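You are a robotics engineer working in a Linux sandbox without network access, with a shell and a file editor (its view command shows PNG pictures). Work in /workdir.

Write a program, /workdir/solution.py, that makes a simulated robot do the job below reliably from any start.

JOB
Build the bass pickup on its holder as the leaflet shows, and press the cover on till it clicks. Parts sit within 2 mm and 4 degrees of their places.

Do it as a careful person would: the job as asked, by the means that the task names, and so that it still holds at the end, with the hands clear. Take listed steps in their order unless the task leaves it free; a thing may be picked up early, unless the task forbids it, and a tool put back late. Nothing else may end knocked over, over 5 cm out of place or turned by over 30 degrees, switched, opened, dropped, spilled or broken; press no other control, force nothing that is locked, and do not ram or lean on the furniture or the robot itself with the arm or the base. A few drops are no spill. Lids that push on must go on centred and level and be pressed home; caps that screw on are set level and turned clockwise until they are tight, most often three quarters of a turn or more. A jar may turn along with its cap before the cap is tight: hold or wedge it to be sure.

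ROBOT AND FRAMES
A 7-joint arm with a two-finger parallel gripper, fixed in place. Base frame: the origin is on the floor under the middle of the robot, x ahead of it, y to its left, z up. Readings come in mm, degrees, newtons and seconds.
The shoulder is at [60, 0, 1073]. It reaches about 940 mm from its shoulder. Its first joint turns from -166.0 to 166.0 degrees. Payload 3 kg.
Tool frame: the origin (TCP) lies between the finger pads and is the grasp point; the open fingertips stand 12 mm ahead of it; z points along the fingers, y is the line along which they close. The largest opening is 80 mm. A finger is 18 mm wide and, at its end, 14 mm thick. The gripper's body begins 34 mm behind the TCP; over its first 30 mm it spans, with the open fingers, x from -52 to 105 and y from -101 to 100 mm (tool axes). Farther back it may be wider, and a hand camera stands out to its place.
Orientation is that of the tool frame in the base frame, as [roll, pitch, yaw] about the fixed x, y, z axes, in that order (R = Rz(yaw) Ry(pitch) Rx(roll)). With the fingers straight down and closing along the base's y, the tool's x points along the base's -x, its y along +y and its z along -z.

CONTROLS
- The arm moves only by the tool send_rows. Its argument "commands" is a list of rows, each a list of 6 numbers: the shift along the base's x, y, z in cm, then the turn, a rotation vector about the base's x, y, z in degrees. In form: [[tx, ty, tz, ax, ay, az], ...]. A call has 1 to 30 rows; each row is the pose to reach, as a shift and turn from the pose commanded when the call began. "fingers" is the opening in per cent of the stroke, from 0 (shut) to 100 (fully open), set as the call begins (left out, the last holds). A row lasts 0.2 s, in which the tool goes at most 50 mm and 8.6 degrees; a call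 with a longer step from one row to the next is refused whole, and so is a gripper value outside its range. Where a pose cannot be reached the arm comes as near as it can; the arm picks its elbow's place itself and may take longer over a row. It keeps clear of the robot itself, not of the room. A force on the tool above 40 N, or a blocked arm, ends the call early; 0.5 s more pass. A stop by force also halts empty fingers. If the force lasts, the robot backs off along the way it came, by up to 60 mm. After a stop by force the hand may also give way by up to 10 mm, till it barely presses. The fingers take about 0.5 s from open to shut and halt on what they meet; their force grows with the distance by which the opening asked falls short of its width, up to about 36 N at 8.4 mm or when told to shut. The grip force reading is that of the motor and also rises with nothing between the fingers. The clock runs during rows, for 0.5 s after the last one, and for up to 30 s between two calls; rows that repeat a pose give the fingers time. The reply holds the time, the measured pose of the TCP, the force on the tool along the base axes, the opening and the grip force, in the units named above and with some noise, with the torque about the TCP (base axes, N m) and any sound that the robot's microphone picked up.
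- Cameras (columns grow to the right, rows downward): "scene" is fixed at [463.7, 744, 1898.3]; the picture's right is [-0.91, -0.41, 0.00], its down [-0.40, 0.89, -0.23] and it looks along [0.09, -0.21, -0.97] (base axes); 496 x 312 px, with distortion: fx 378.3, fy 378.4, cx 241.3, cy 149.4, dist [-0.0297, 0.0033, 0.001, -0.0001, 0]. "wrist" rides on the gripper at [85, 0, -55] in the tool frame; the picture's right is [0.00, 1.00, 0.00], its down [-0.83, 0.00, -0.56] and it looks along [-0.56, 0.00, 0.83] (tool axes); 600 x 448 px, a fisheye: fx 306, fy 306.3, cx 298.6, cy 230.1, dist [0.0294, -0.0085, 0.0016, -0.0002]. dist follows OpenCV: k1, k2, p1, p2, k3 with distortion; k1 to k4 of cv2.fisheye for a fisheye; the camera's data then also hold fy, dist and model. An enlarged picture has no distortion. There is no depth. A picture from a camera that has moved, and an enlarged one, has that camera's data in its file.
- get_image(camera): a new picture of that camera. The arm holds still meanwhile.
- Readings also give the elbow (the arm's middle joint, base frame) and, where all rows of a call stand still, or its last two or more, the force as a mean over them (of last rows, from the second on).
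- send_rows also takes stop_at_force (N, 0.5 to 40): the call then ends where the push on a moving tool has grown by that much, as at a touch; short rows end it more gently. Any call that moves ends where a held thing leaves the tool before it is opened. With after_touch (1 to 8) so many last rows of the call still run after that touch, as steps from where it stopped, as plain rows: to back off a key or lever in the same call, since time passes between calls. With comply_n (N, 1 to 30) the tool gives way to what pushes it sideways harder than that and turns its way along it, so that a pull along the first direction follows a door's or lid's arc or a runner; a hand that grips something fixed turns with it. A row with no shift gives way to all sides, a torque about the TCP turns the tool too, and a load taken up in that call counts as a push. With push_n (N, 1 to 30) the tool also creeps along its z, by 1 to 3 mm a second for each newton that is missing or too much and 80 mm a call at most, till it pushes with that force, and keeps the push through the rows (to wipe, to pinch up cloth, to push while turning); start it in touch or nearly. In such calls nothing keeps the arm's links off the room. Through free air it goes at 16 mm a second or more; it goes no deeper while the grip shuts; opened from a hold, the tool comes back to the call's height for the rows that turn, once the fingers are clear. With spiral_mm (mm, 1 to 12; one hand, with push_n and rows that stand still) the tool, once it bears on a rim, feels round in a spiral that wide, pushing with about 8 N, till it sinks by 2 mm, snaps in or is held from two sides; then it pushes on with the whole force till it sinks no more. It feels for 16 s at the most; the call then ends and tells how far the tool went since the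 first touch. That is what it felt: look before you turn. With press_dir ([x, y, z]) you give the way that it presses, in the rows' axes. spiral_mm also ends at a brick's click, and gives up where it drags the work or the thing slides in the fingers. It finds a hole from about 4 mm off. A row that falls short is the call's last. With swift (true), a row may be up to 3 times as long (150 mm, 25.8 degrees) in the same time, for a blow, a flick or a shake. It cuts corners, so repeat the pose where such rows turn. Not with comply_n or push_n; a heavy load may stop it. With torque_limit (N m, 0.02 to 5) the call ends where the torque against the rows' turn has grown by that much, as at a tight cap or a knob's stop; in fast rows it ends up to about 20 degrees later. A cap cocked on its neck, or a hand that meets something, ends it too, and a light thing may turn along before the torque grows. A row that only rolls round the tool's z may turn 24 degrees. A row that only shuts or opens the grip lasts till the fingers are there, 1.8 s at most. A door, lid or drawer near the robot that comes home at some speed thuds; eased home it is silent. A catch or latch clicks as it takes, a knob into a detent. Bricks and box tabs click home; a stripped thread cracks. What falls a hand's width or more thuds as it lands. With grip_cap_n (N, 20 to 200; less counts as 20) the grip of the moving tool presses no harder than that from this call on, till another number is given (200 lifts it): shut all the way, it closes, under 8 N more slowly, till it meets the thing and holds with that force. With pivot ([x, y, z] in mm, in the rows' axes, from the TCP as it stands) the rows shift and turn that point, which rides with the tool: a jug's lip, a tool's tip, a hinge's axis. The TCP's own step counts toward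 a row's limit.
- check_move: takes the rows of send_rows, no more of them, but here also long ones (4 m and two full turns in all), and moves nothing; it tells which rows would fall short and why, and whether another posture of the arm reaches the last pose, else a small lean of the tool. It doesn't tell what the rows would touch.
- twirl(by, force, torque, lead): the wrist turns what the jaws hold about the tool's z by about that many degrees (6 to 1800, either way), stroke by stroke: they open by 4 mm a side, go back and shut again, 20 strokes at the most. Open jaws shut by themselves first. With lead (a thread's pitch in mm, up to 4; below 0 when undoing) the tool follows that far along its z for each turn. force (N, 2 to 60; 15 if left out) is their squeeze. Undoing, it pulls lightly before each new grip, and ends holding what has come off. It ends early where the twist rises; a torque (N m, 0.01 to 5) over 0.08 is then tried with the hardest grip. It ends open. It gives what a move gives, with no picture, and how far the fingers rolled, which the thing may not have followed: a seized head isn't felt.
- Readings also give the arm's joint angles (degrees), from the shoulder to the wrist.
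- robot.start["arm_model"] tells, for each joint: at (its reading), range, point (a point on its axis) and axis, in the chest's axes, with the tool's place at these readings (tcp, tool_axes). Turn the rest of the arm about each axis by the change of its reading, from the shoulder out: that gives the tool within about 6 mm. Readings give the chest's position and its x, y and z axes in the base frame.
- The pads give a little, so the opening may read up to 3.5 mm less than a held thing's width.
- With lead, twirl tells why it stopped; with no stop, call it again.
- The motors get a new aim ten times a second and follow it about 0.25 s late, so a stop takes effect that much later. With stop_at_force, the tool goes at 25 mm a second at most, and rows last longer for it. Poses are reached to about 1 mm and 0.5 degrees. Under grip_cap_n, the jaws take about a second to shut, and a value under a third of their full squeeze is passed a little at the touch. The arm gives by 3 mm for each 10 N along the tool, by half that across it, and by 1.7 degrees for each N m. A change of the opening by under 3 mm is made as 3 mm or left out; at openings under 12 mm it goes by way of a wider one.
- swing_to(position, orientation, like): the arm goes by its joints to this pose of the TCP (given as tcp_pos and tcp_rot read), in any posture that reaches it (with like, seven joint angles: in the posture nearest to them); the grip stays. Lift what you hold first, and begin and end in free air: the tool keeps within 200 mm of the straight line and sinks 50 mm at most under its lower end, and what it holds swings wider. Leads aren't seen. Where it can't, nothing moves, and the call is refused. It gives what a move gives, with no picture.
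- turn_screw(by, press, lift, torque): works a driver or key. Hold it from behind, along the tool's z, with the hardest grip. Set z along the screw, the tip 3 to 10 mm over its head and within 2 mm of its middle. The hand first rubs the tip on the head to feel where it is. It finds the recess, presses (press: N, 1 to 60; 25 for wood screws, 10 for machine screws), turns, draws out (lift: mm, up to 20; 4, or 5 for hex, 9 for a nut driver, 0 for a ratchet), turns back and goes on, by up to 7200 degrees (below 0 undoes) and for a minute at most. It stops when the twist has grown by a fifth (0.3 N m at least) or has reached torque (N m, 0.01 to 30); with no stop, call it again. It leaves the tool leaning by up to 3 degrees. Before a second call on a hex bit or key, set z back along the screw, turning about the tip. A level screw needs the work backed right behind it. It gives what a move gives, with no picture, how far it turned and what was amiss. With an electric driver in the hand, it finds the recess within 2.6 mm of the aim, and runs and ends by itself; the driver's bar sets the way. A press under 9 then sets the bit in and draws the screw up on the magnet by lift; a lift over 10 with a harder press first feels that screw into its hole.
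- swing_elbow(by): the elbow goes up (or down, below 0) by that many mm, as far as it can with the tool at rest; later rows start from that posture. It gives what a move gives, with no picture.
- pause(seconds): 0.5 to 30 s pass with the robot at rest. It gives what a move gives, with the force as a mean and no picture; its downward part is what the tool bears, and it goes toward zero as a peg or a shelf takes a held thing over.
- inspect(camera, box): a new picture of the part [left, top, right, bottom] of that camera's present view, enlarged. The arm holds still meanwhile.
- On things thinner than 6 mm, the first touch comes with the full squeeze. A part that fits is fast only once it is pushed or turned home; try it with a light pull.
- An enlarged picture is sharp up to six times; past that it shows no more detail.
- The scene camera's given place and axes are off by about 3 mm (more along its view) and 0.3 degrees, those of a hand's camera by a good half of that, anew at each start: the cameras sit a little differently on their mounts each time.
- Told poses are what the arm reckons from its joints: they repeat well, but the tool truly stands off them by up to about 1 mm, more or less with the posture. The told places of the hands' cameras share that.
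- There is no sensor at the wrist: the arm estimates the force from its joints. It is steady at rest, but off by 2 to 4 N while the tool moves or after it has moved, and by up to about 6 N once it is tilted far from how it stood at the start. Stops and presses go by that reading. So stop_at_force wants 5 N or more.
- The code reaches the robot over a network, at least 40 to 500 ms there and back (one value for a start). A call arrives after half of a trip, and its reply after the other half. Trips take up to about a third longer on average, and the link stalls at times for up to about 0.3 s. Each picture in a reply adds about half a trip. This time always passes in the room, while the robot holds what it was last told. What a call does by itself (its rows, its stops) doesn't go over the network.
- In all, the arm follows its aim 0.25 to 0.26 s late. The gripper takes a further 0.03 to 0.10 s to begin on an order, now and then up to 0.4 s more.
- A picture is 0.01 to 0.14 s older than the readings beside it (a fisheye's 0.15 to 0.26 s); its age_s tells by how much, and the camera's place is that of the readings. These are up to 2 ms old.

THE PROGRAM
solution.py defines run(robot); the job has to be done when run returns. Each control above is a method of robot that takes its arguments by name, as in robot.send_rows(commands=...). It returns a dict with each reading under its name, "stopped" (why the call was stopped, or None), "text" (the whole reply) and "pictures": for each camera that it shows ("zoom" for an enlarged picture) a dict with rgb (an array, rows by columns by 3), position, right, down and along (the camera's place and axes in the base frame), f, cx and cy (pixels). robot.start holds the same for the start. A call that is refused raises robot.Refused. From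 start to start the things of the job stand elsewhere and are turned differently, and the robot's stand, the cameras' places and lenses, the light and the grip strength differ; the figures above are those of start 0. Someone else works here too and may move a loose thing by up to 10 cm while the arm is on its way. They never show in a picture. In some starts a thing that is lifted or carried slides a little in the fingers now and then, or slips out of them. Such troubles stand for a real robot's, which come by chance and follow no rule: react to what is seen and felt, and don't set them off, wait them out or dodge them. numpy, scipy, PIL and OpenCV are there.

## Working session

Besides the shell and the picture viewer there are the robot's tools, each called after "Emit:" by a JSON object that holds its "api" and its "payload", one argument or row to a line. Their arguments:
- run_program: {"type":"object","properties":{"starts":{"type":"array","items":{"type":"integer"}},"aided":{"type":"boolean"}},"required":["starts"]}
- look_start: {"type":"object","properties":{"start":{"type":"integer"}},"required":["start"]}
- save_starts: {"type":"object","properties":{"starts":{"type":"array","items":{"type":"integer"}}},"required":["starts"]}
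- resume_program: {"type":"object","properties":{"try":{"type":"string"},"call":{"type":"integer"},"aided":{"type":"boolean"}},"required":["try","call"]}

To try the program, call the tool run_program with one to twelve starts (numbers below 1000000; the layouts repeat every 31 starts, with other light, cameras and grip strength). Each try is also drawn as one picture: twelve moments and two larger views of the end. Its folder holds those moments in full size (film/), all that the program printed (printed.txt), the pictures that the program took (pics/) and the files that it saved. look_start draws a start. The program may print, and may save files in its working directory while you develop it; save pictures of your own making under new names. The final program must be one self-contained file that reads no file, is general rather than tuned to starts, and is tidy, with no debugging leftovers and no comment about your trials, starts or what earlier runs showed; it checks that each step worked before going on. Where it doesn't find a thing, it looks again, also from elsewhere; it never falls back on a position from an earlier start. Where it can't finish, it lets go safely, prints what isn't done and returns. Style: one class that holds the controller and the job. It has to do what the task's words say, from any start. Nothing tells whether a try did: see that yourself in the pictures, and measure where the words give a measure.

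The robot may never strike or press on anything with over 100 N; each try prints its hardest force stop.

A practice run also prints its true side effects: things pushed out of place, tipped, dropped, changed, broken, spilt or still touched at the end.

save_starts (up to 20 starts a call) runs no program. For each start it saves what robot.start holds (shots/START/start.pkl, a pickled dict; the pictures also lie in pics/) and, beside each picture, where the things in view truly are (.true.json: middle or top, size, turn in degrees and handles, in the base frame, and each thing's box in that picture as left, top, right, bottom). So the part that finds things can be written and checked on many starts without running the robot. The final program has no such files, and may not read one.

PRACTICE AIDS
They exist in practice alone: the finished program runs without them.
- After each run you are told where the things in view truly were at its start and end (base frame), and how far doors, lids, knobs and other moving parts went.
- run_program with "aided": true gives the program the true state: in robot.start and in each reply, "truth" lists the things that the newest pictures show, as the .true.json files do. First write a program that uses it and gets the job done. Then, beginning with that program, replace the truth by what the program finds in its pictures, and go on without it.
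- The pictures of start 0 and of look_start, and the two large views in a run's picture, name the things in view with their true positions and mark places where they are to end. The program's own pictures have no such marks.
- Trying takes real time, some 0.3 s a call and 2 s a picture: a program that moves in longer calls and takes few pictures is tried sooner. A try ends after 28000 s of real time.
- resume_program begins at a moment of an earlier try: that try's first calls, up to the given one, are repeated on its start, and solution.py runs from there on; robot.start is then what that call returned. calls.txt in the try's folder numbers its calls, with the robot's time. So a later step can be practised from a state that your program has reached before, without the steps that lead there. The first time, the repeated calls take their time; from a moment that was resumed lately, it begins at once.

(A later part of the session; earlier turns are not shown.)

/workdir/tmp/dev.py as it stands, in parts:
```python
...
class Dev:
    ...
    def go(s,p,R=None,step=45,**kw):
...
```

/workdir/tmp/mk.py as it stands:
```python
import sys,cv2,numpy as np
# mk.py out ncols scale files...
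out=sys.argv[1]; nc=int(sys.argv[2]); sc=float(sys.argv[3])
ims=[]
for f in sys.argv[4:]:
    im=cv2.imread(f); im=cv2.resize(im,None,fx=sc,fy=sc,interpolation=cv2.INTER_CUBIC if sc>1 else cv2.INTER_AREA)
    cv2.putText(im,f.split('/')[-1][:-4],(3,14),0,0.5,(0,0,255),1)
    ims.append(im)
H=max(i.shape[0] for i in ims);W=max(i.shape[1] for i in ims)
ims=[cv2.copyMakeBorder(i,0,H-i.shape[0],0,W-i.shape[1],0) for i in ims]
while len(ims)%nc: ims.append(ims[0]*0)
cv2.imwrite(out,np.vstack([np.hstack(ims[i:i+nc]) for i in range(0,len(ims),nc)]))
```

Emit:
{"api": "run_program", "payload": {
  "starts": [10],
  "aided": true
}}

```text
start 10: the program ran to its end; ended at 46 s after 39 calls; force stops 0; side effects: none; picture: runs/005_start10/film.png
truly, at the start (base frame, mm): pickup baseplate middle [571.0, 236.0, 908.0], turned -168.0 degrees; bar magnet middle [415.0, 173.0, 919.0], turned 52.0 degrees; wound coil middle [476.0, 572.0, 907.0], turned 87.0 degrees; pole piece middle [579.0, 370.0, 909.0], turned -158.0 degrees; pole piece middle [605.0, 335.0, 909.0], turned -73.0 degrees; pole piece middle [490.0, 484.0, 909.0], turned -7.0 degrees; pole piece middle [568.0, 340.0, 909.0], turned -104.0 degrees; pickup cover middle [402.0, 343.0, 912.0], turned 72.0 degrees; fret spacing card middle [499.0, 698.0, 902.0], turned -152.0 degrees; blue bar clamp pad middle [341.0, 404.0, 747.0], slid to -0.0 (shut 0.0, open 25.0)
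truly, at the end (base frame, mm): pickup baseplate middle [571.0, 236.0, 908.0], turned -168.0 degrees; bar magnet middle [415.0, 173.0, 919.0], turned 52.0 degrees; wound coil middle [476.0, 572.0, 907.0], turned 87.0 degrees; pole piece middle [579.0, 370.0, 909.0], turned -158.0 degrees; pole piece middle [605.0, 335.0, 909.0], turned -73.0 degrees; pole piece middle [490.0, 484.0, 909.0], turned -7.0 degrees; pole piece middle [568.0, 340.0, 909.0], turned -104.0 degrees; pickup cover middle [402.0, 343.0, 912.0], turned 72.0 degrees; pickup parts board middle [488.0, 165.0, 908.0], turned -90.0 degrees; blue bar clamp handle middle [341.0, 308.0, 747.0], turned to -0.0 degrees (shut 0.0, open 360.0); leaflet middle [742.0, 305.0, 1033.0], turned -90.0 degrees; blue bar clamp jaw middle [340.0, 365.0, 734.0], slid to 0.0 (shut 0.0, open 420.0); blue bar clamp pad middle [341.0, 404.0, 747.0], slid to -0.0 (shut 0.0, open 25.0); grey bar clamp handle middle [331.0, 288.0, 608.0], turned to 0.0 degrees (shut 0.0, open 360.0)
truly, parts that move: blue bar clamp pad slides from 0 (shut) to 25 (open) mm: -0 at the start, -0 to -0 on the way, -0 at the end; blue bar clamp handle turns from 0 (shut) to 360 (open) degrees: -0 at the start, -0 to -0 on the way, -0 at the end; blue bar clamp jaw slides from 0 (shut) to 420 (open) mm: 0 at the start, 0 to 0 on the way, 0 at the end; outer handscrew handle turns from 0 (shut) to 360 (open) degrees: -0 at the start, -0 to -0 on the way, -0 at the end; grey bar clamp handle turns from 0 (shut) to 360 (open) degrees: 0 at the start, 0 to 0 on the way, 0 at the end; grey bar clamp pad slides from 0 (shut) to 25 (open) mm: 0 at the start, 0 to 0 on the way, 0 at the end; handscrew jaw turns from -12 (shut) to 38 (open) degrees: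 -0 at the start, -0 to -0 on the way, -0 at the end; inner handscrew handle turns from 0 (shut) to 360 (open) degrees: -0 at the start, -0 to -0 on the way, -0 at the end
, 63.7, 42.9] [] 2.2
pole [247.  87. 347. 161.] {'position': array([ 445.7,  484. , 1079.5]), 'right': array([4.0e-04, 1.0e+00, 4.6e-03]), 'down': array([ 0.8253, -0.0029,  0.5646]), 'along': array([ 0.5646,  0.0036, -0.8253]), 'f': 1695.7, 'cx': 309.7, 'cy': 922.9, 'age_s': 0.18, 'rgb': (600, 600, 3)} 2.3
go [ 526.4  463.  1024.7] -> [526.4, 463.6, 1024.5] [-179.9, 0.2, 149.8] [-1.8, 0.1, -1.0] 80.0 None [57.2, 21.9, -14.2, 96.4, 5.7, 62.5, 71.5] [] 1.8
pole [248.  86. 348. 160.] {'position': array([ 452. ,  506. , 1079.6]), 'right': array([ 0.5008,  0.8656, -0.0014]), 'down': array([ 0.7139, -0.4121,  0.5662]), 'along': array([ 0.4896, -0.2846, -0.8242]), 'f': 1695.7, 'cx': 303.6, 'cy': 929.4, 'age_s': 0.21, 'rgb': (600, 600, 3)} 1.7
go [ 500.2  492.5 1014.6] -> [500.0, 492.6, 1014.6] [-179.8, 0.0, -139.9] [-0.8, -1.3, -1.9] 80.0 None [52.9, 22.4, -5.3, 96.3, 2.1, 61.4, 6.9] [] 2.8
pole [249. 139. 349. 214.] {'position': array([ 433.6,  438.3, 1070.1]), 'right': array([-0.6411,  0.7676, -0.004 ]), 'down': array([0.633 , 0.5316, 0.5629]), 'along': array([ 0.4341,  0.3582, -0.8265]), 'f': 1771.8, 'cx': 297.4, 'cy': 619.6, 'age_s': 0.203, 'rgb': (600, 600, 3)} 1.7
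go [ 457.1  173.  1033.7] -> [456.5, 172.8, 1032.8] [179.8, 0.1, -179.9] [-1.0, 0.9, 0.2] 80.0 None [40.8, -18.1, -16.9, 143.4, -6.3, 53.9, 28.3] [] 3.0
mag [178.  34. 418. 214.] {'position': array([ 370.7,  172. , 1088.4]), 'right': array([0.0014, 1.    , 0.0034]), 'down': array([ 0.8257, -0.0031,  0.5641]), 'along': array([ 0.5641,  0.002 , -0.8257]), 'f': 628.1, 'cx': 301.5, 'cy': 561.4, 'age_s': 0.184, 'rgb': (600, 600, 3)} 2.4
go [ 451.4  152.  1033.7] -> [451.4, 152.7, 1033.7] [179.8, 0.2, 149.6] [-0.9, 0.6, -1.1] 80.0 None [34.5, -20.1, -12.9, 145.4, -5.4, 54.1, 55.9] [] 1.7
mag [176.  33. 416. 213.] {'position': array([ 376.9,  195.1, 1088.4]), 'right': array([0.5032, 0.8642, 0.0042]), 'down': array([ 0.7115, -0.4171,  0.5654]), 'along': array([ 0.4904, -0.2815, -0.8248]), 'f': 627.2, 'cx': 307.2, 'cy': 564.1, 'age_s': 0.186, 'rgb': (600, 600, 3)} 1.7
go [ 425.2  181.5 1023.6] -> [425.1, 182.6, 1023.8] [180.0, 0.1, -140.0] [-1.2, -1.3, 0.0] 80.0 None [47.4, -22.3, -20.5, 148.0, -9.5, 53.2, -6.0] [] 2.5
mag [177.  86. 417. 265.] {'position': array([ 359.3,  127.1, 1078.4]), 'right': array([-6.443e-01,  7.648e-01, -4.000e-04]), 'down': array([0.6314, 0.5322, 0.5641]), 'along': array([ 0.4315,  0.3632, -0.8257]), 'f': 675.6, 'cx': 304.3, 'cy': 439.6, 'age_s': 0.207, 'rgb': (600, 600, 3)} 1.8
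```

```bash
cd /workdir; head -c 3500 runs/005_start10/printed.txt; ls runs/005_start10/pics | grep png | tr '\n' ' '; python3 tmp/mk.py tmp/a.png 3 1 $(ls runs/005_start10/pics/*zoom.png | head -9); python3 tmp/mk.py tmp/b.png 3 1 $(ls runs/005_start10/pics/*zoom.png | tail -9)
```

```text
go [ 430.  330. 1200.] -> [430.6, 329.0, 1200.1] [179.8, -0.1, -180.0] [-1.7, 0.6, -0.1] 80.0 None [55.7, -12.4, -12.7, 113.0, -2.5, 79.1, 43.7] [] 2.2
time_s: 1.8
tcp_pos: [430.6, 329.0, 1200.1]
tcp_rot: [179.8, -0.1, -180.0]
force: [-1.7, 0.6, -0.1]
ft_torque: [-0.22, -0.1, 0.0]
grip_width: 80.0
grip_force: 0.1
joint angles: [55.7, -12.4, -12.7, 113.0, -2.5, 79.1, 43.7]
elbow: [81.1, -1.0, 1399.0]
joints allow a turn about the tool's z of: [70.0, -260.0]
chest position: [-0.1, -0.1, 1072.9]
chest axes: [[1.0, 0.0, 0.0], [0.0, 1.0, 0.0], [0.0, 0.0, 1.0]]
dict_keys(['stopped', 'text', 'time_s', 'tcp_pos', 'tcp_rot', 'force', 'ft_torque', 'grip_width', 'grip_force', 'joint angles', 'elbow', "joints allow a turn about the tool's z of", 'chest position', 'chest axes', 'truth', 'pictures'])
taken
go [ 613.1  236.  1019.7] -> [612.9, 235.4, 1020.1] [179.9, -0.1, -180.0] [-2.4, 0.5, 0.6] 80.0 None [47.1, 13.0, -25.6, 110.8, 6.8, 57.6, 18.5] [] 2.7
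plate [179.  34. 419. 213.] {'position': array([ 526.5,  235.1, 1074.6]), 'right': array([5.e-04, 1.e+00, 1.e-04]), 'down': array([ 8.264e-01, -5.000e-04,  5.632e-01]), 'along': array([ 5.632e-01, -1.000e-04, -8.264e-01]), 'f': 628.1, 'cx': 298.7, 'cy': 562.2, 'age_s': 0.193, 'rgb': (600, 600, 3)} 1.9
go [ 607.4  215.  1019.7] -> [607.1, 214.8, 1019.4] [179.9, 0.1, 149.8] [1.6, 1.6, -0.5] 80.0 None [48.6, 10.9, -28.5, 114.0, 6.2, 56.4, 47.3] [] 1.8
plate [179.  33. 419. 213.] {'position': array([ 532.8,  256.9, 1074.4]), 'right': array([0.5005, 0.8657, 0.0022]), 'down': array([ 0.714 , -0.4142,  0.5644]), 'along': array([ 0.4896, -0.2808, -0.8255]), 'f': 627.6, 'cx': 298.7, 'cy': 563.6, 'age_s': 0.185, 'rgb': (600, 600, 3)} 2.5
go [ 581.2  244.5 1009.6] -> [581.0, 244.5, 1009.4] [-179.9, 0.0, -139.8] [-0.1, -0.9, 0.5] 80.0 None [44.2, 8.9, -19.7, 117.3, 3.6, 54.4, -17.6] [] 3.2
plate [179.  87. 419. 267.] {'position': array([ 514.9,  189.3, 1064.5]), 'right': array([-0.6437,  0.7653, -0.0017]), 'down': array([0.632 , 0.5329, 0.5628]), 'along': array([ 0.4316,  0.3611, -0.8266]), 'f': 676.2, 'cx': 298.6, 'cy': 435.8, 'age_s': 0.196, 'rgb': (600, 600, 3)} 2.0
go [ 532.1  300.  1039.7] -> [532.0, 299.9, 1039.5] [-180.0, -0.1, 179.7] [-0.2, 0.3, 0.0] 80.0 None [49.8, 4.0, -17.7, 118.6, 1.5, 57.7, 31.6] [] 2.4
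holder [148.  11. 448. 235.] {'position': array([ 446. ,  299.9, 1094.7]), 'right': array([ 3.7e-03,  1.0e+00, -3.0e-04]), 'down': array([ 0.8271, -0.0028,  0.5621]), 'along': array([ 0.5621, -0.0023, -0.8271]), 'f': 464.1, 'cx': 301.2, 'cy': 514.8, 'age_s': 0.185, 'rgb': (600, 600, 3)} 2.5
go [ 526.4  279.  1039.7] -> [526.2, 279.3, 1039.1] [-180.0, -0.1, 149.9] [-1.1, 0.7, 0.5] 80.0 None [49.1, 1.2, -18.2, 122.0, 0.6, 56.8, 60.6] [] 1.8
holder [148.  12. 448. 236.] {'position': array([ 451.8,  321.5, 1094.3]), 'right': array([5.002e-01, 8.659e-01, 7.000e-04]), 'down': array([ 0.7158, -0.4139,  0.5623]), 'along': array([ 0.4872, -0.2808, -0.8269]), 'f': 465.0, 'cx': 301.2, 'cy': 513.0, 'age_s': 0.194, 'rgb': (600, 600, 3)} 1.9
go [ 500.2  308.5 1029.6] -> [499.8, 308.8, 1029.8] [-179.9, -0.1, -139.7] [0.3, -1.7, 1.4] 80.0 None [48.9, 0.9, -13.8, 123.9, 0.1, 55.4, -5.3] [] 2.6
holder [148.  65. 448. 289.] {'position': array([ 434. ,  253.5, 1085.1]), 'right': array([-0.6445,  0.7646, -0.0021]), 'down': array([0.6318, 0.534 , 0.5619]), 'along': array([ 0.4307,  0.3608, -0.8272]), 'f': 509.2, 'cx': 301.3, 'cy': 411.3, 'age_s': 0.192, 'rgb': (600, 600, 3)} 1.8
go [ 444.1  343.  1029.7] -> [443.8, 343.000_scene.png 000_wrist.png 002_wrist.png 004_zoom.png 007_zoom.png 009_zoom.png 012_zoom.png 014_zoom.png 016_zoom.png 019_zoom.png 021_zoom.png 023_zoom.png 026_zoom.png 028_zoom.png 030_zoom.png 033_zoom.png 035_zoom.png 037_zoom.png 040_zoom.png 042_zoom.png 044_zoom.png 046_wrist.png 
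```

View /workdir/tmp/a.png

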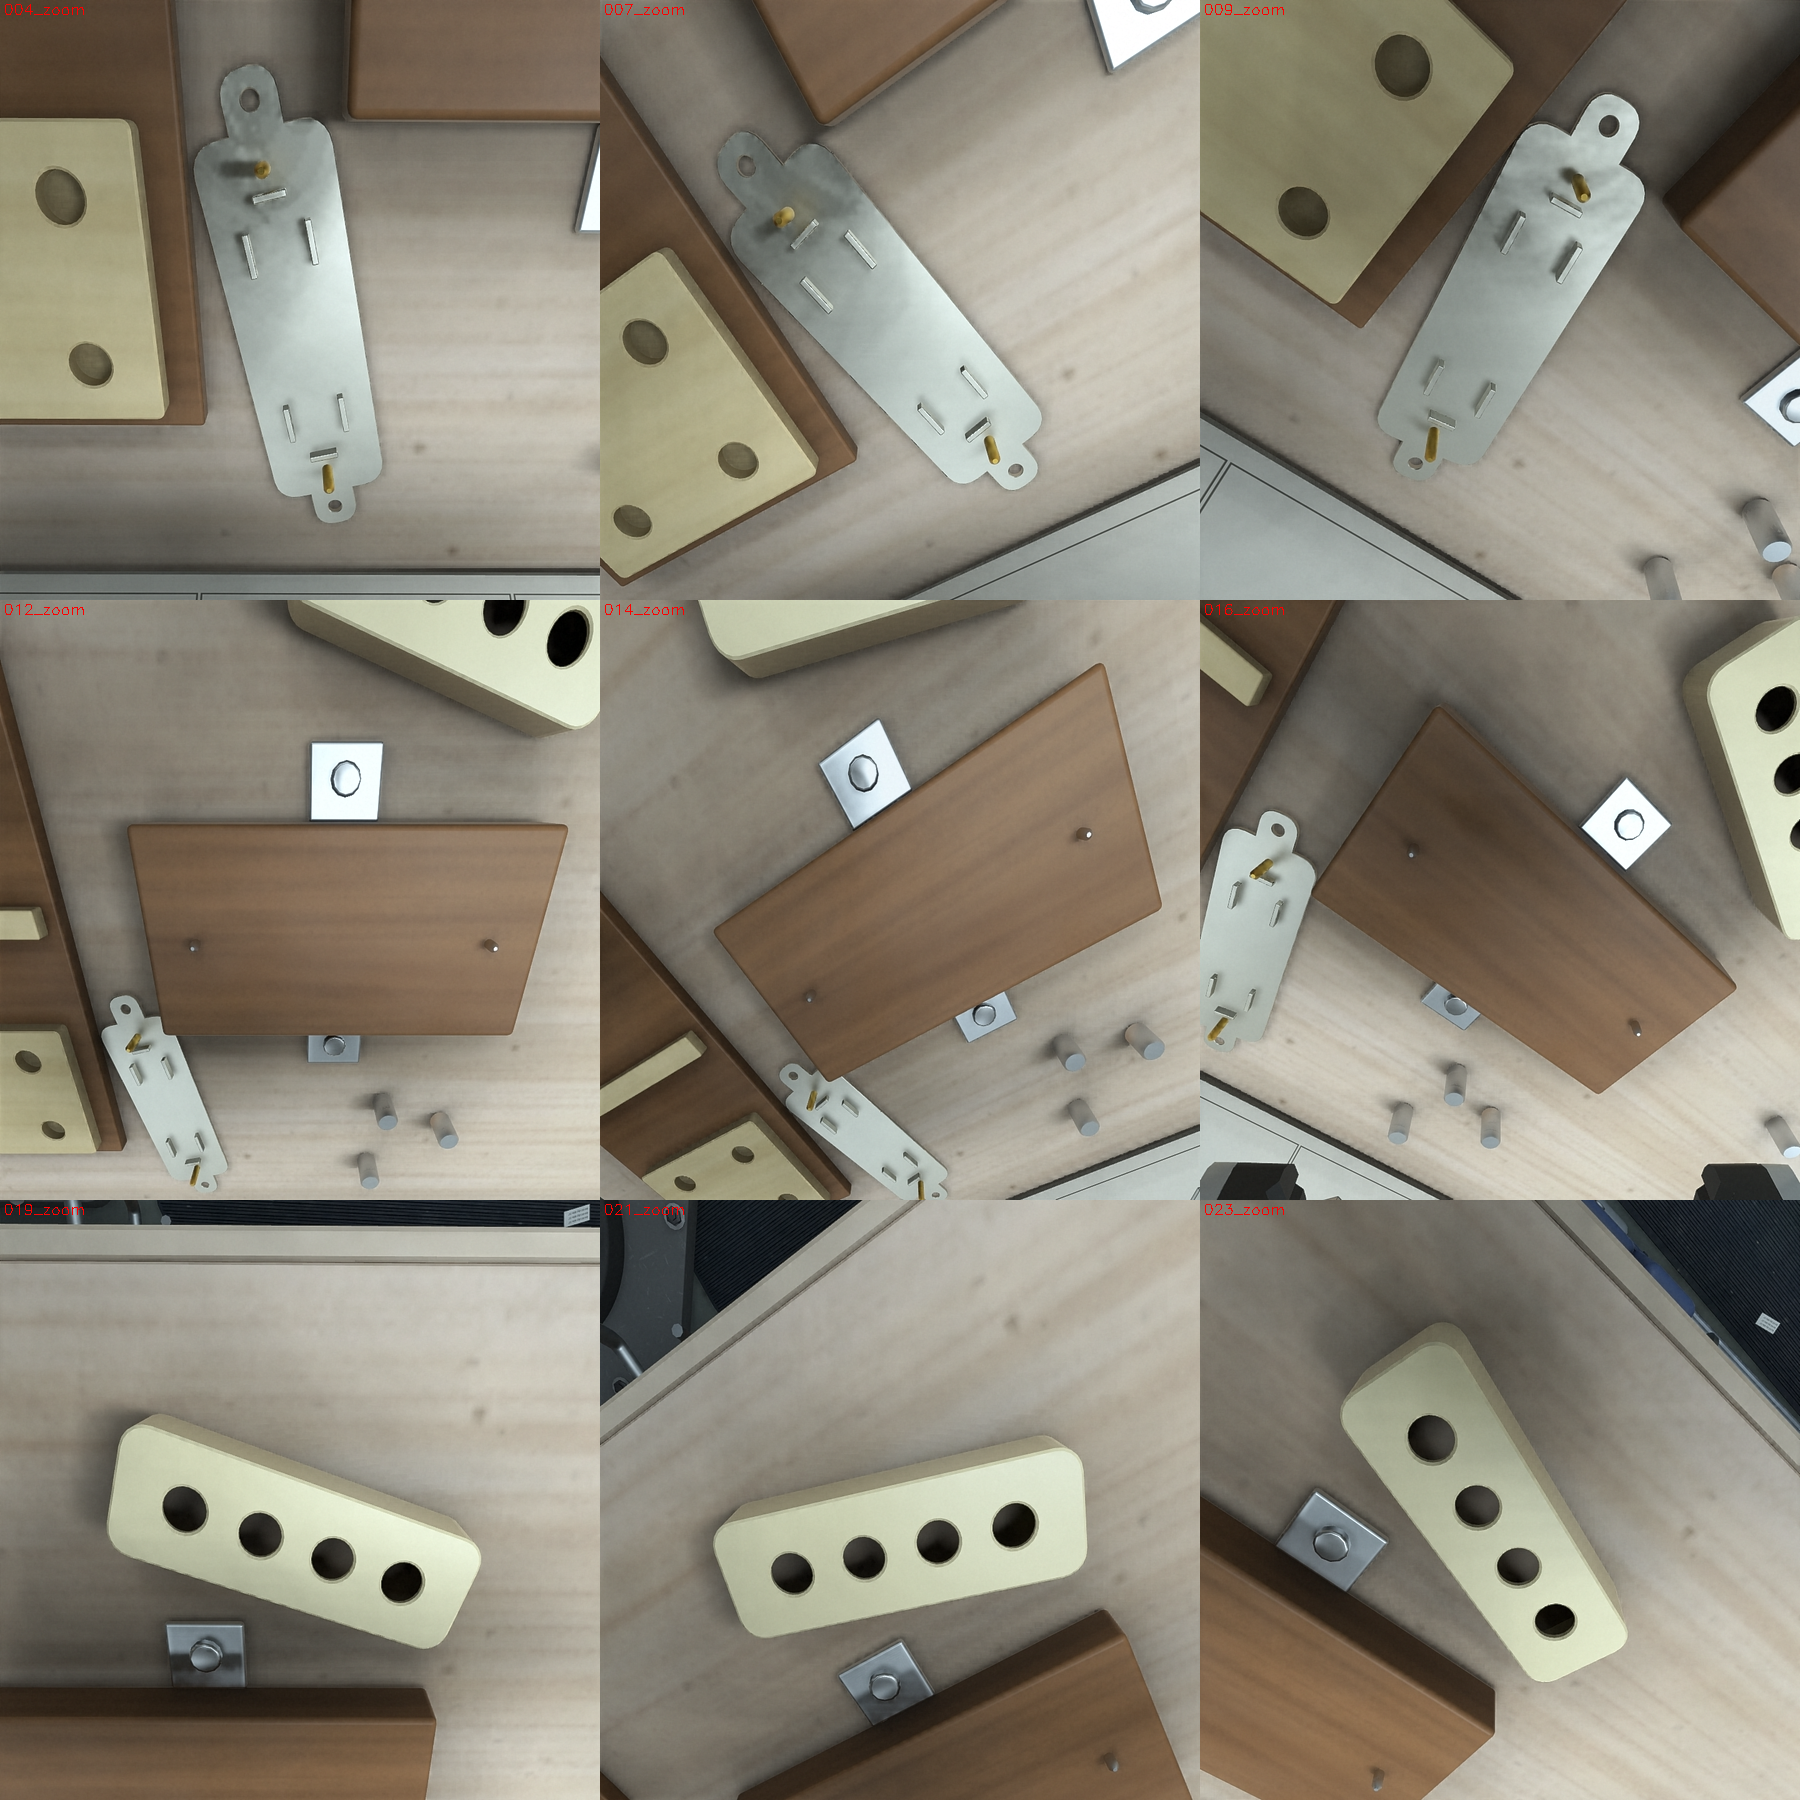

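View /workdir/tmp/b.png

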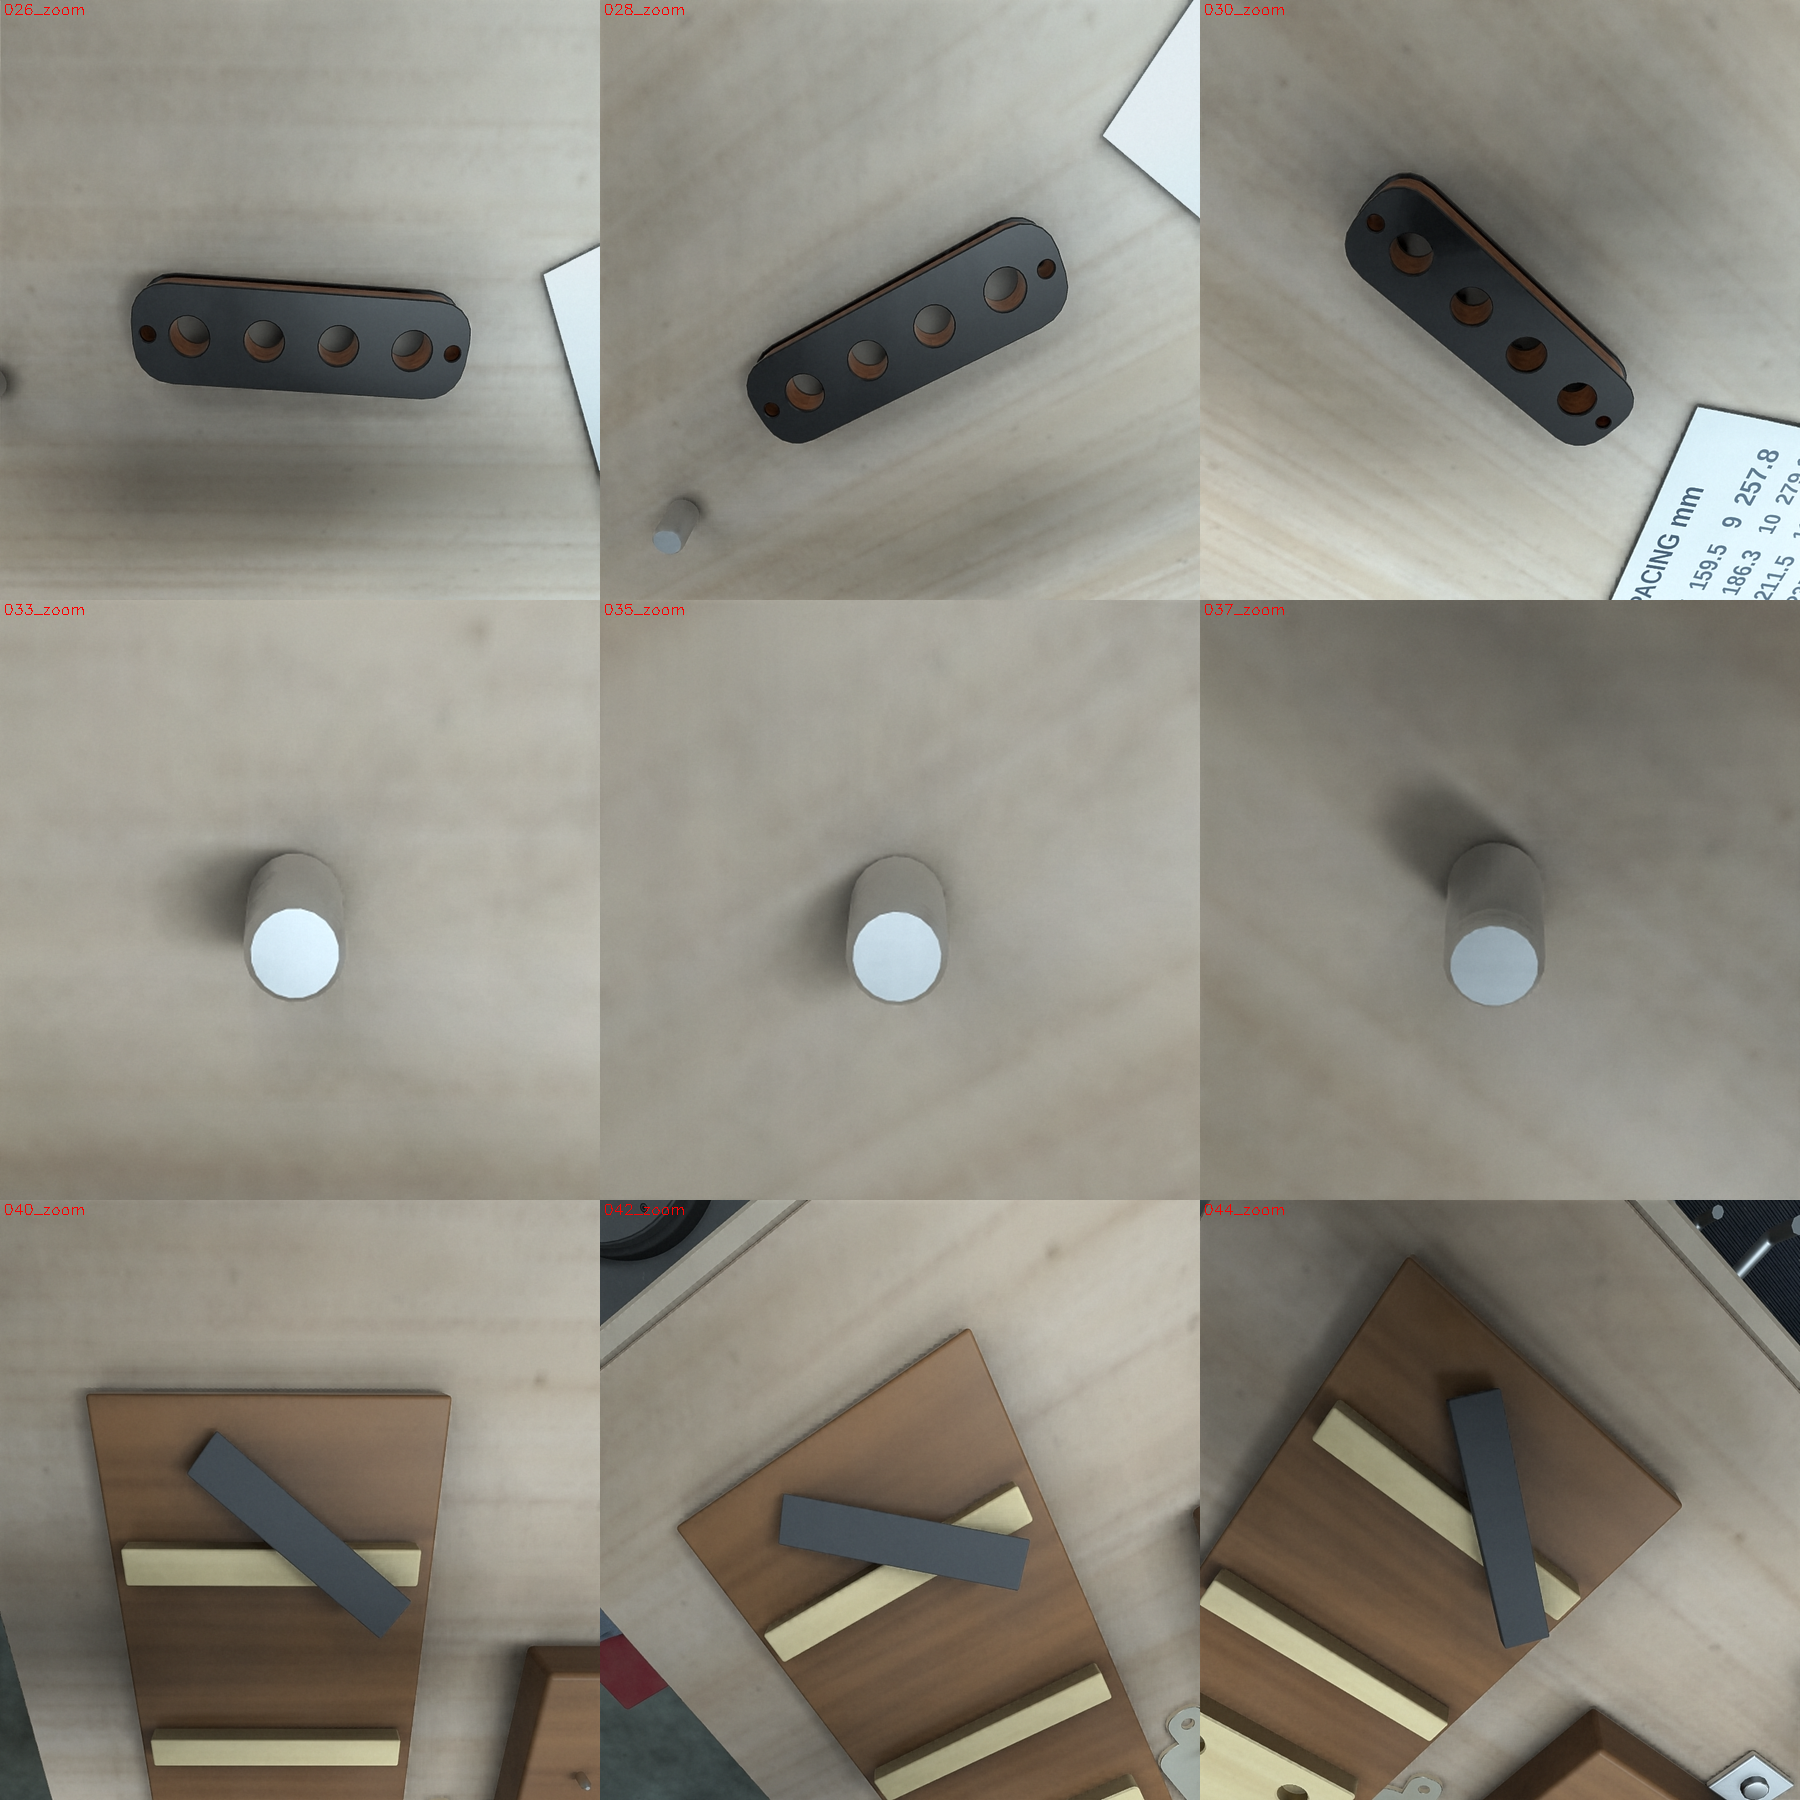

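```bash
cd /workdir; cat > tmp/truths.py <<'E'
import json,os,pickle,numpy as np
def truths():
    out={}
    for s in sorted(int(x) for x in os.listdir('/workdir/shots')):
        T=out.setdefault(s%31,[])
        for c in ['scene','wrist']:
            f=f'/workdir/shots/{s}/pics/000_{c}.true.json'
            if os.path.exists(f):
                for t in json.load(open(f))['things']:
                    if 'size' in t and not any(u['name']==t['name'] and np.linalg.norm(np.subtract(u['centre'],t['centre']))<5 for u in T): T.append(t)
    return out
if __name__=='__main__':
  for s,T in truths().items():
    o=[]
    for t in T:
        if t['name'] in('pickup baseplate','bar magnet','wound coil','pole piece','pickup cover'):
            v=np.array(t['centre'][:2])-[60,0]; r=np.hypot(*v)
            if r>760: o.append(f"{t['name']} r={r:.0f} rel={(t['yaw']-np.degrees(np.arctan2(v[1],v[0]))+90)%180-90:.0f}")
    print(s,o)
E
python3 tmp/truths.py
cat > solution.py <<'E'
import sys; sys.path.insert(0,'/workdir/tmp')
from dev import *
def run(robot):
    d=Dev(robot); sc=robot.start['pictures']['scene']
    P=np.array([430,560,1230.]); d.go(d.p+[0,0,120]); d.go(P+[0,0,50]); 
    v=P-sc['position']; v/=np.linalg.norm(v)
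    def shot(c,half):
        w=c-sc['position']; u=np.array([w@sc['right'],w@sc['down']])/(w@sc['along'])*sc['f']+[sc['cx'],sc['cy']]
        r=robot.inspect(camera='scene',box=[int(x) for x in [u[0]-half,u[1]-half*.63,u[0]+half,u[1]+half*.63]])
        d.log.append((r['pictures']['zoom'],{k:v for k,v in r.items() if k!='pictures'})); pickle.dump(d.log,open('log.pkl','wb'))
    P=np.array([420,600,1100.]); v=P-sc['position']; v/=np.linalg.norm(v)
    z=np.array([0,0,-1.]); z-=v*(v@z); z/=np.linalg.norm(z)
    print(v,z)
    for k,f in [('y',20),('x',20),('x',100)]:
        R=np.array([np.cross(-v,z),-v,z]).T if k=='y' else np.array([-v,np.cross(z,-v),z]).T
        d.go(P,R,fingers=f); shot(P-z*40,110); shot(P-z*5,40); robot.get_image(camera='wrist'); r=robot.get_image(camera='scene')
E
```

```text
0 ['wound coil r=765 rel=-36', 'pickup cover r=838 rel=-20']
1 []
2 ['pole piece r=795 rel=15']
3 []
4 ['wound coil r=794 rel=55', 'pickup cover r=810 rel=-15']
5 ['pickup cover r=770 rel=-80']
6 ['wound coil r=778 rel=-82', 'pole piece r=773 rel=49', 'pole piece r=772 rel=-62', 'pickup cover r=876 rel=86']
7 []
8 ['wound coil r=828 rel=-35']
9 []
10 []
11 ['pickup cover r=885 rel=81']
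12 ['wound coil r=776 rel=62', 'pickup cover r=832 rel=86']
13 []
14 ['pole piece r=787 rel=9', 'pole piece r=790 rel=38', 'pickup cover r=835 rel=50']
15 ['pickup cover r=766 rel=28']
16 []
17 []
18 []
19 ['bar magnet r=836 rel=39', 'wound coil r=869 rel=37', 'pole piece r=765 rel=-32', 'pole piece r=768 rel=70']
20 ['pole piece r=805 rel=-86', 'pickup cover r=854 rel=-23']
21 []
22 []
23 ['pickup cover r=774 rel=44']
24 []
25 ['wound coil r=885 rel=-63', 'pole piece r=786 rel=-12', 'pickup cover r=806 rel=-7']
26 ['wound coil r=792 rel=-57', 'pickup cover r=838 rel=43']
27 ['wound coil r=829 rel=66', 'pickup cover r=925 rel=-75']
28 ['pickup baseplate r=779 rel=-50', 'wound coil r=787 rel=-66', 'pickup cover r=890 rel=-14']
29 ['pickup cover r=817 rel=86']
30 ['bar magnet r=820 rel=-41', 'pole piece r=796 rel=49', 'pickup cover r=874 rel=-17']
```

Emit:
{"api": "run_program", "payload": {
  "starts": [29]
}}

```text
start 29: the program ran to its end; ended at 18 s after 17 calls; force stops 0; side effects: none; picture: runs/006_start29/film.png
truly, at the start (base frame, mm): pickup baseplate middle [537.0, 570.0, 908.0], turned -33.0 degrees; bar magnet middle [401.0, 483.0, 919.0], turned -169.0 degrees; wound coil middle [668.0, 381.0, 907.0], turned -116.0 degrees; pole piece middle [569.0, 410.0, 909.0], turned -123.0 degrees; pole piece middle [402.0, 336.0, 909.0], turned 97.0 degrees; pole piece middle [510.0, 350.0, 909.0], turned 66.0 degrees; pickup cover middle [670.0, 544.0, 912.0], turned -52.0 degrees; leaflet middle [505.0, 208.0, 1033.0], turned 180.0 degrees
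truly, at the end (base frame, mm): pickup baseplate middle [537.0, 570.0, 908.0], turned -33.0 degrees; bar magnet middle [401.0, 483.0, 919.0], turned -169.0 degrees; wound coil middle [668.0, 381.0, 907.0], turned -116.0 degrees; pole piece middle [569.0, 410.0, 909.0], turned -123.0 degrees; pole piece middle [596.0, 460.0, 909.0], turned 145.0 degrees; pole piece middle [402.0, 336.0, 909.0], turned 97.0 degrees; pole piece middle [510.0, 350.0, 909.0], turned 66.0 degrees; pickup cover middle [670.0, 544.0, 912.0], turned -52.0 degrees; pickup parts board middle [358.0, 480.0, 908.0], turned -179.0 degrees; blue bar clamp handle middle [508.0, 609.0, 747.0], turned to -0.0 degrees (shut 0.0, open 360.0); blue bar clamp jaw middle [565.0, 610.0, 734.0], slid to 0.0 (shut 0.0, open 420.0); blue bar clamp pad middle [604.0, 609.0, 747.0], slid to -0.0 (shut 0.0, open 25.0); leaflet middle [505.0, 208.0, 1033.0], turned 180.0 degrees
truly, parts that move: blue bar clamp handle turns from 0 (shut) to 360 (open) degrees: -0 at the start, -0 to -0 on the way, -0 at the end; blue bar clamp jaw slides from 0 (shut) to 420 (open) mm: 0 at the start, 0 to 0 on the way, 0 at the end; blue bar clamp pad slides from 0 (shut) to 25 (open) mm: -0 at the start, -0 to -0 on the way, -0 at the end
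go [ 479.3   -5.4 1289.2] -> [479.2, -4.8, 1289.4] [-180.0, 0.0, 180.0] [0.0, 1.1, -1.0] 80.1 None [-0.7, -23.2, 0.1, 110.5, 0.0, 92.7, -0.7] [] 1.5
go [ 430.  560. 1280.] -> [430.2, 559.5, 1281.5] [-180.0, 0.0, 180.0] [-1.2, 0.2, -0.9] 80.1 None [41.7, 36.6, 34.0, 37.3, -20.8, 109.8, 62.8] [] 4.7
[ 0.67112387 -0.46357475 -0.57852503] [-0.47600685  0.32879885 -0.81566463]
go [ 420.  600. 1100.] -> [419.6, 600.2, 1100.1] [144.6, 0.1, -125.0] [1.5, 0.9, 0.0] 15.8 None [12.3, 39.1, 53.8, 80.0, 4.9, 72.1, 1.9] [] 4.1
go [ 420.  600. 1100.] -> [419.8, 600.2, 1100.6] [-179.7, -35.2, 144.9] [1.0, 0.5, 0.2] 15.8 None [23.2, 33.1, 37.0, 79.1, 16.7, 74.1, 85.8] [] 3.3
go [ 420.  600. 1100.] -> [420.1, 600.1, 1100.2] [-179.9, -35.2, 145.2] [0.1, 1.1, 0.4] 79.9 None [23.1, 33.1, 37.1, 79.0, 16.6, 74.1, 85.5] [] 1.4
```

```bash
cd /workdir; python3 tmp/mk.py tmp/a.png 3 1.2 $(ls runs/006_start29/pics/*zoom.png | sed -n '1p;3p;5p') $(ls runs/006_start29/pics/*zoom.png | sed -n '2p;4p;6p') $(ls runs/006_start29/pics/*wrist.png | tail -2 ) $(ls runs/006_start29/pics/*scene.png | tail -1 )
```

```text
(no output)
```

View /workdir/tmp/a.png

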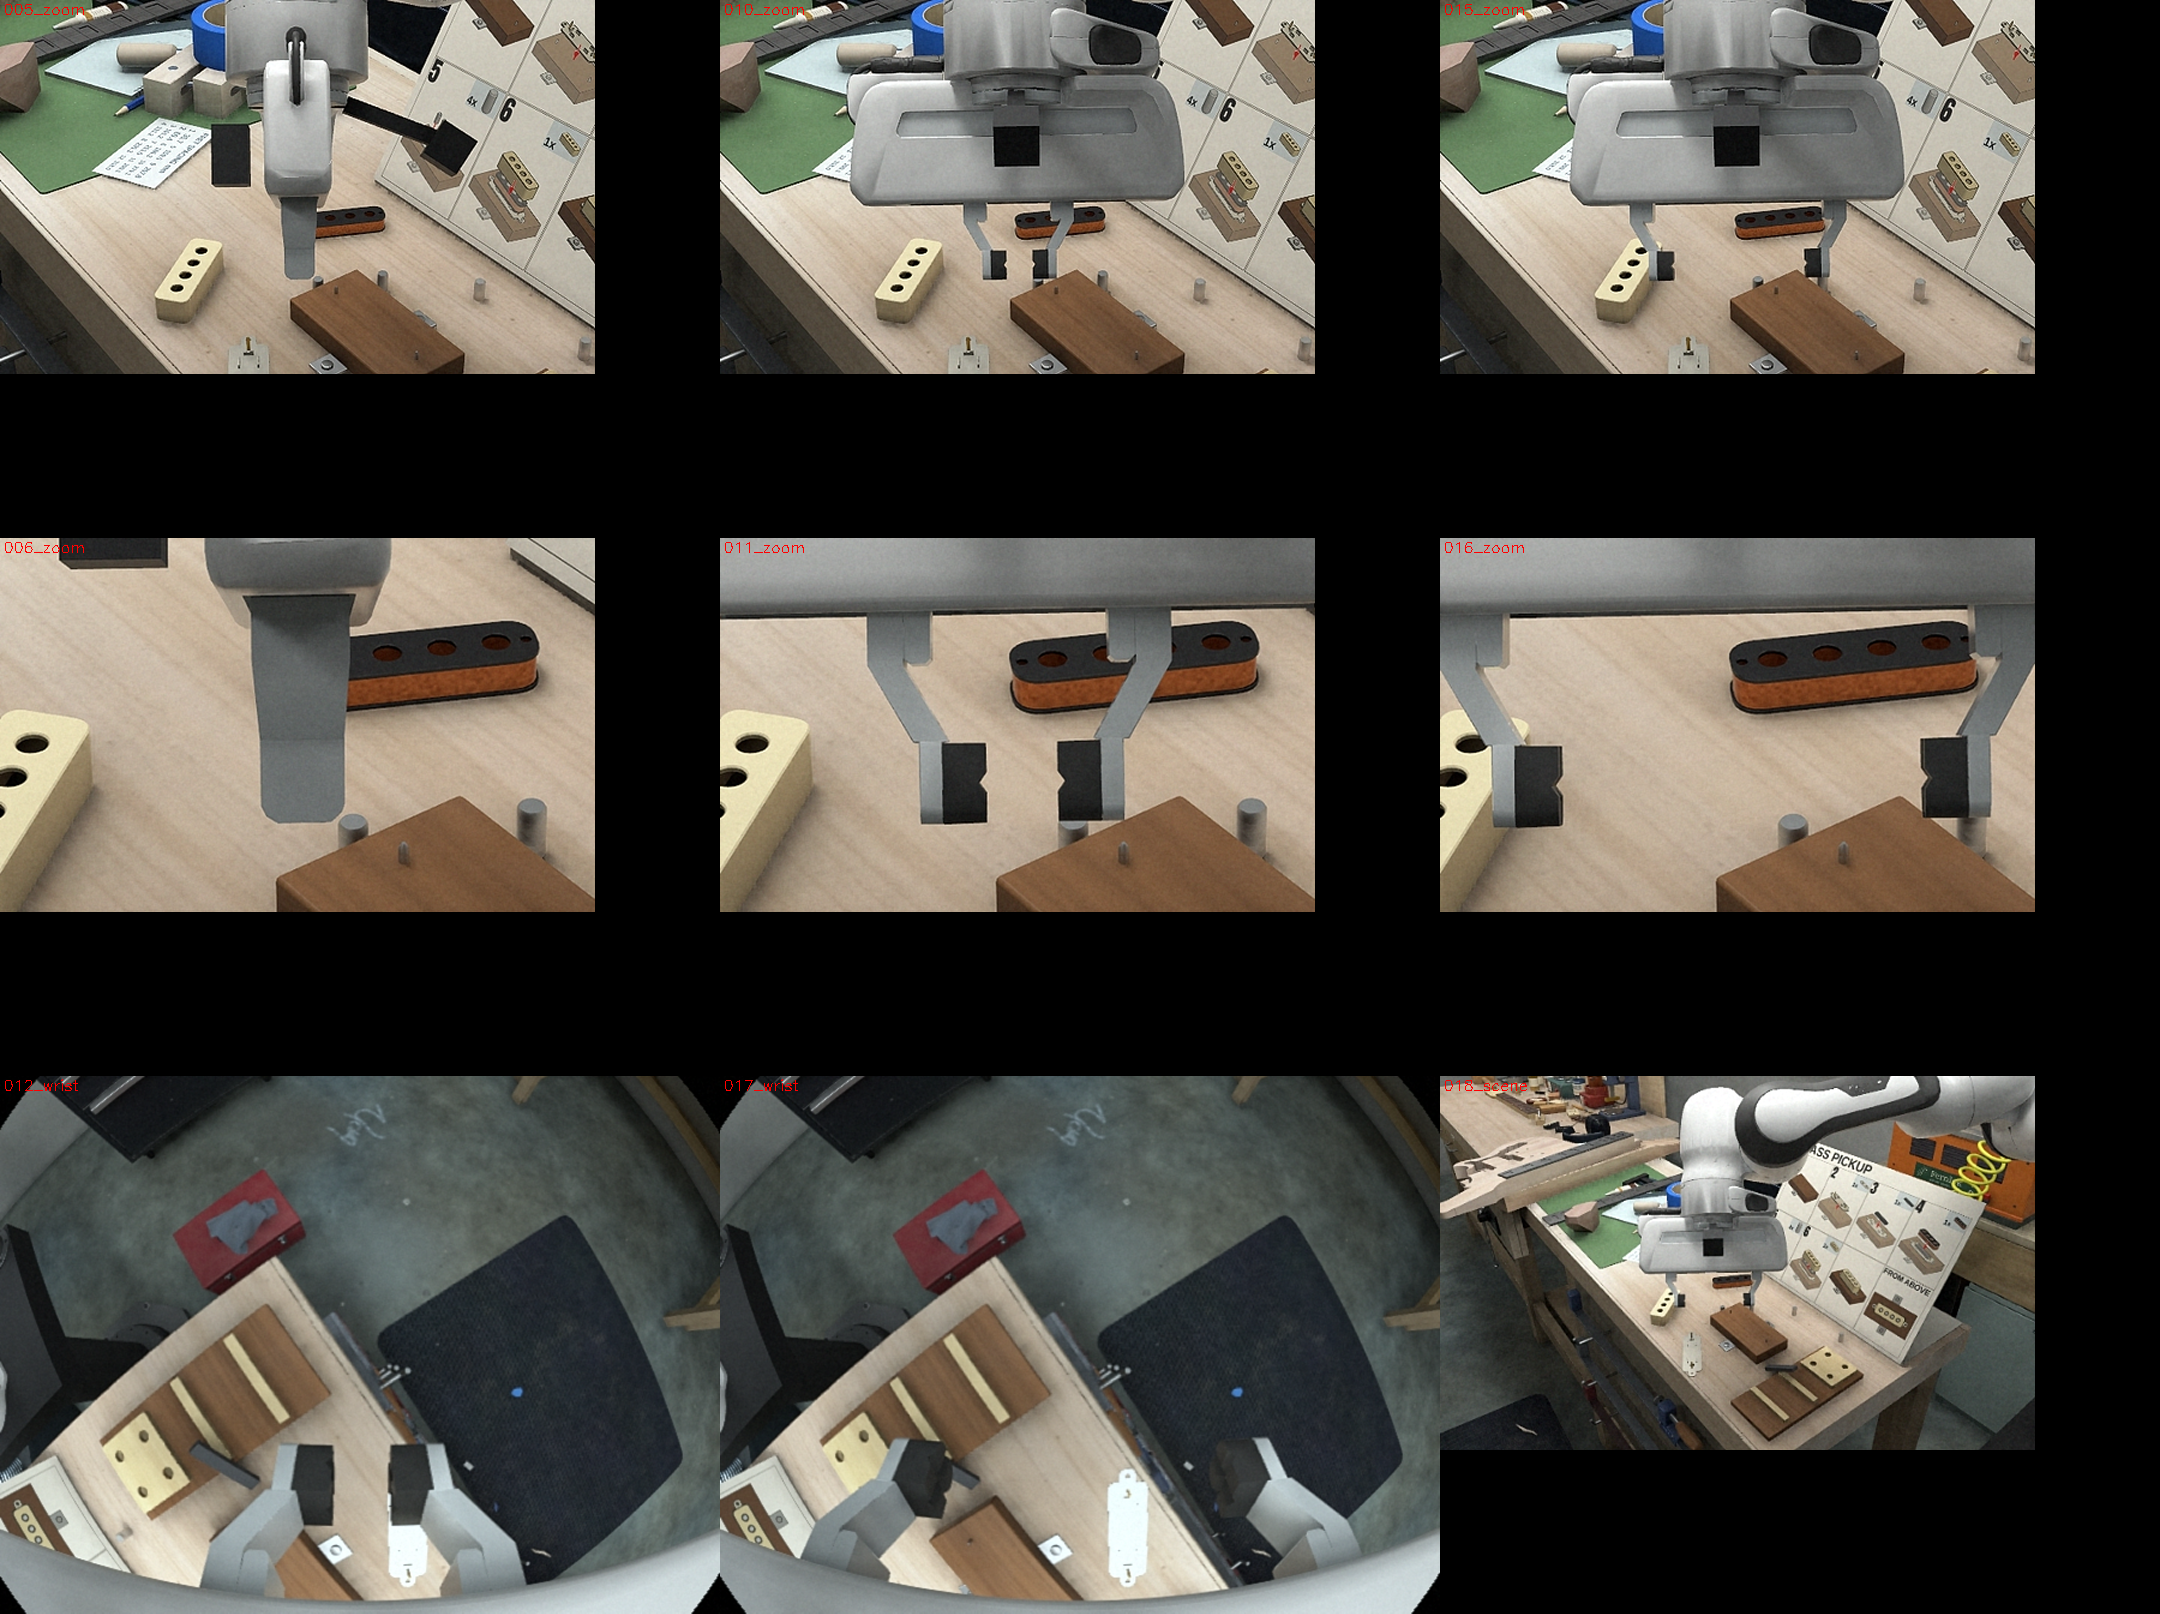

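```bash
cd /workdir; cat > tmp/ortho.py <<'E'
import pickle,numpy as np,cv2
L=pickle.load(open('runs/005_start10/log.pkl','rb'))
def ortho(z,c,yaw,w,h,s=8):
    a=np.radians(yaw); ex=np.array([np.cos(a),np.sin(a),0]); ey=np.array([-np.sin(a),np.cos(a),0])
    X,Y=np.meshgrid((np.arange(w*s)+.5)/s-w/2,-((np.arange(h*s)+.5)/s-h/2))
    P=np.array(c)+X[...,None]*ex+Y[...,None]*ey-z['position']
    d=P@z['along']; u=P@z['right']/d*z['f']+z['cx']; v=P@z['down']/d*z['f']+z['cy']
    im=cv2.remap(z['rgb'][:,:,::-1],u.astype('f4'),v.astype('f4'),cv2.INTER_CUBIC)
    im=cv2.copyMakeBorder(im,0,0,0,0,0)
    for x in range(-w//2//10*10+10,w//2,10):
        cv2.line(im,(int((x+w/2)*s),0),(int((x+w/2)*s),12),(0,0,255),1); cv2.putText(im,str(x),(int((x+w/2)*s)+2,22),0,.35,(0,0,255))
    return im
if __name__=='__main__':
    ims=[ortho(L[0][1],[571,236,901],12,160,44),ortho(L[6][1],[402,343,923],72,160,44),ortho(L[9][1],[476,572,914],87,160,36),ortho(L[3][1],[497,312,920],90,160,90)]
    cv2.imwrite('tmp/a.png',np.vstack(ims))
E
python3 tmp/ortho.py
```

```text
(no output)
```

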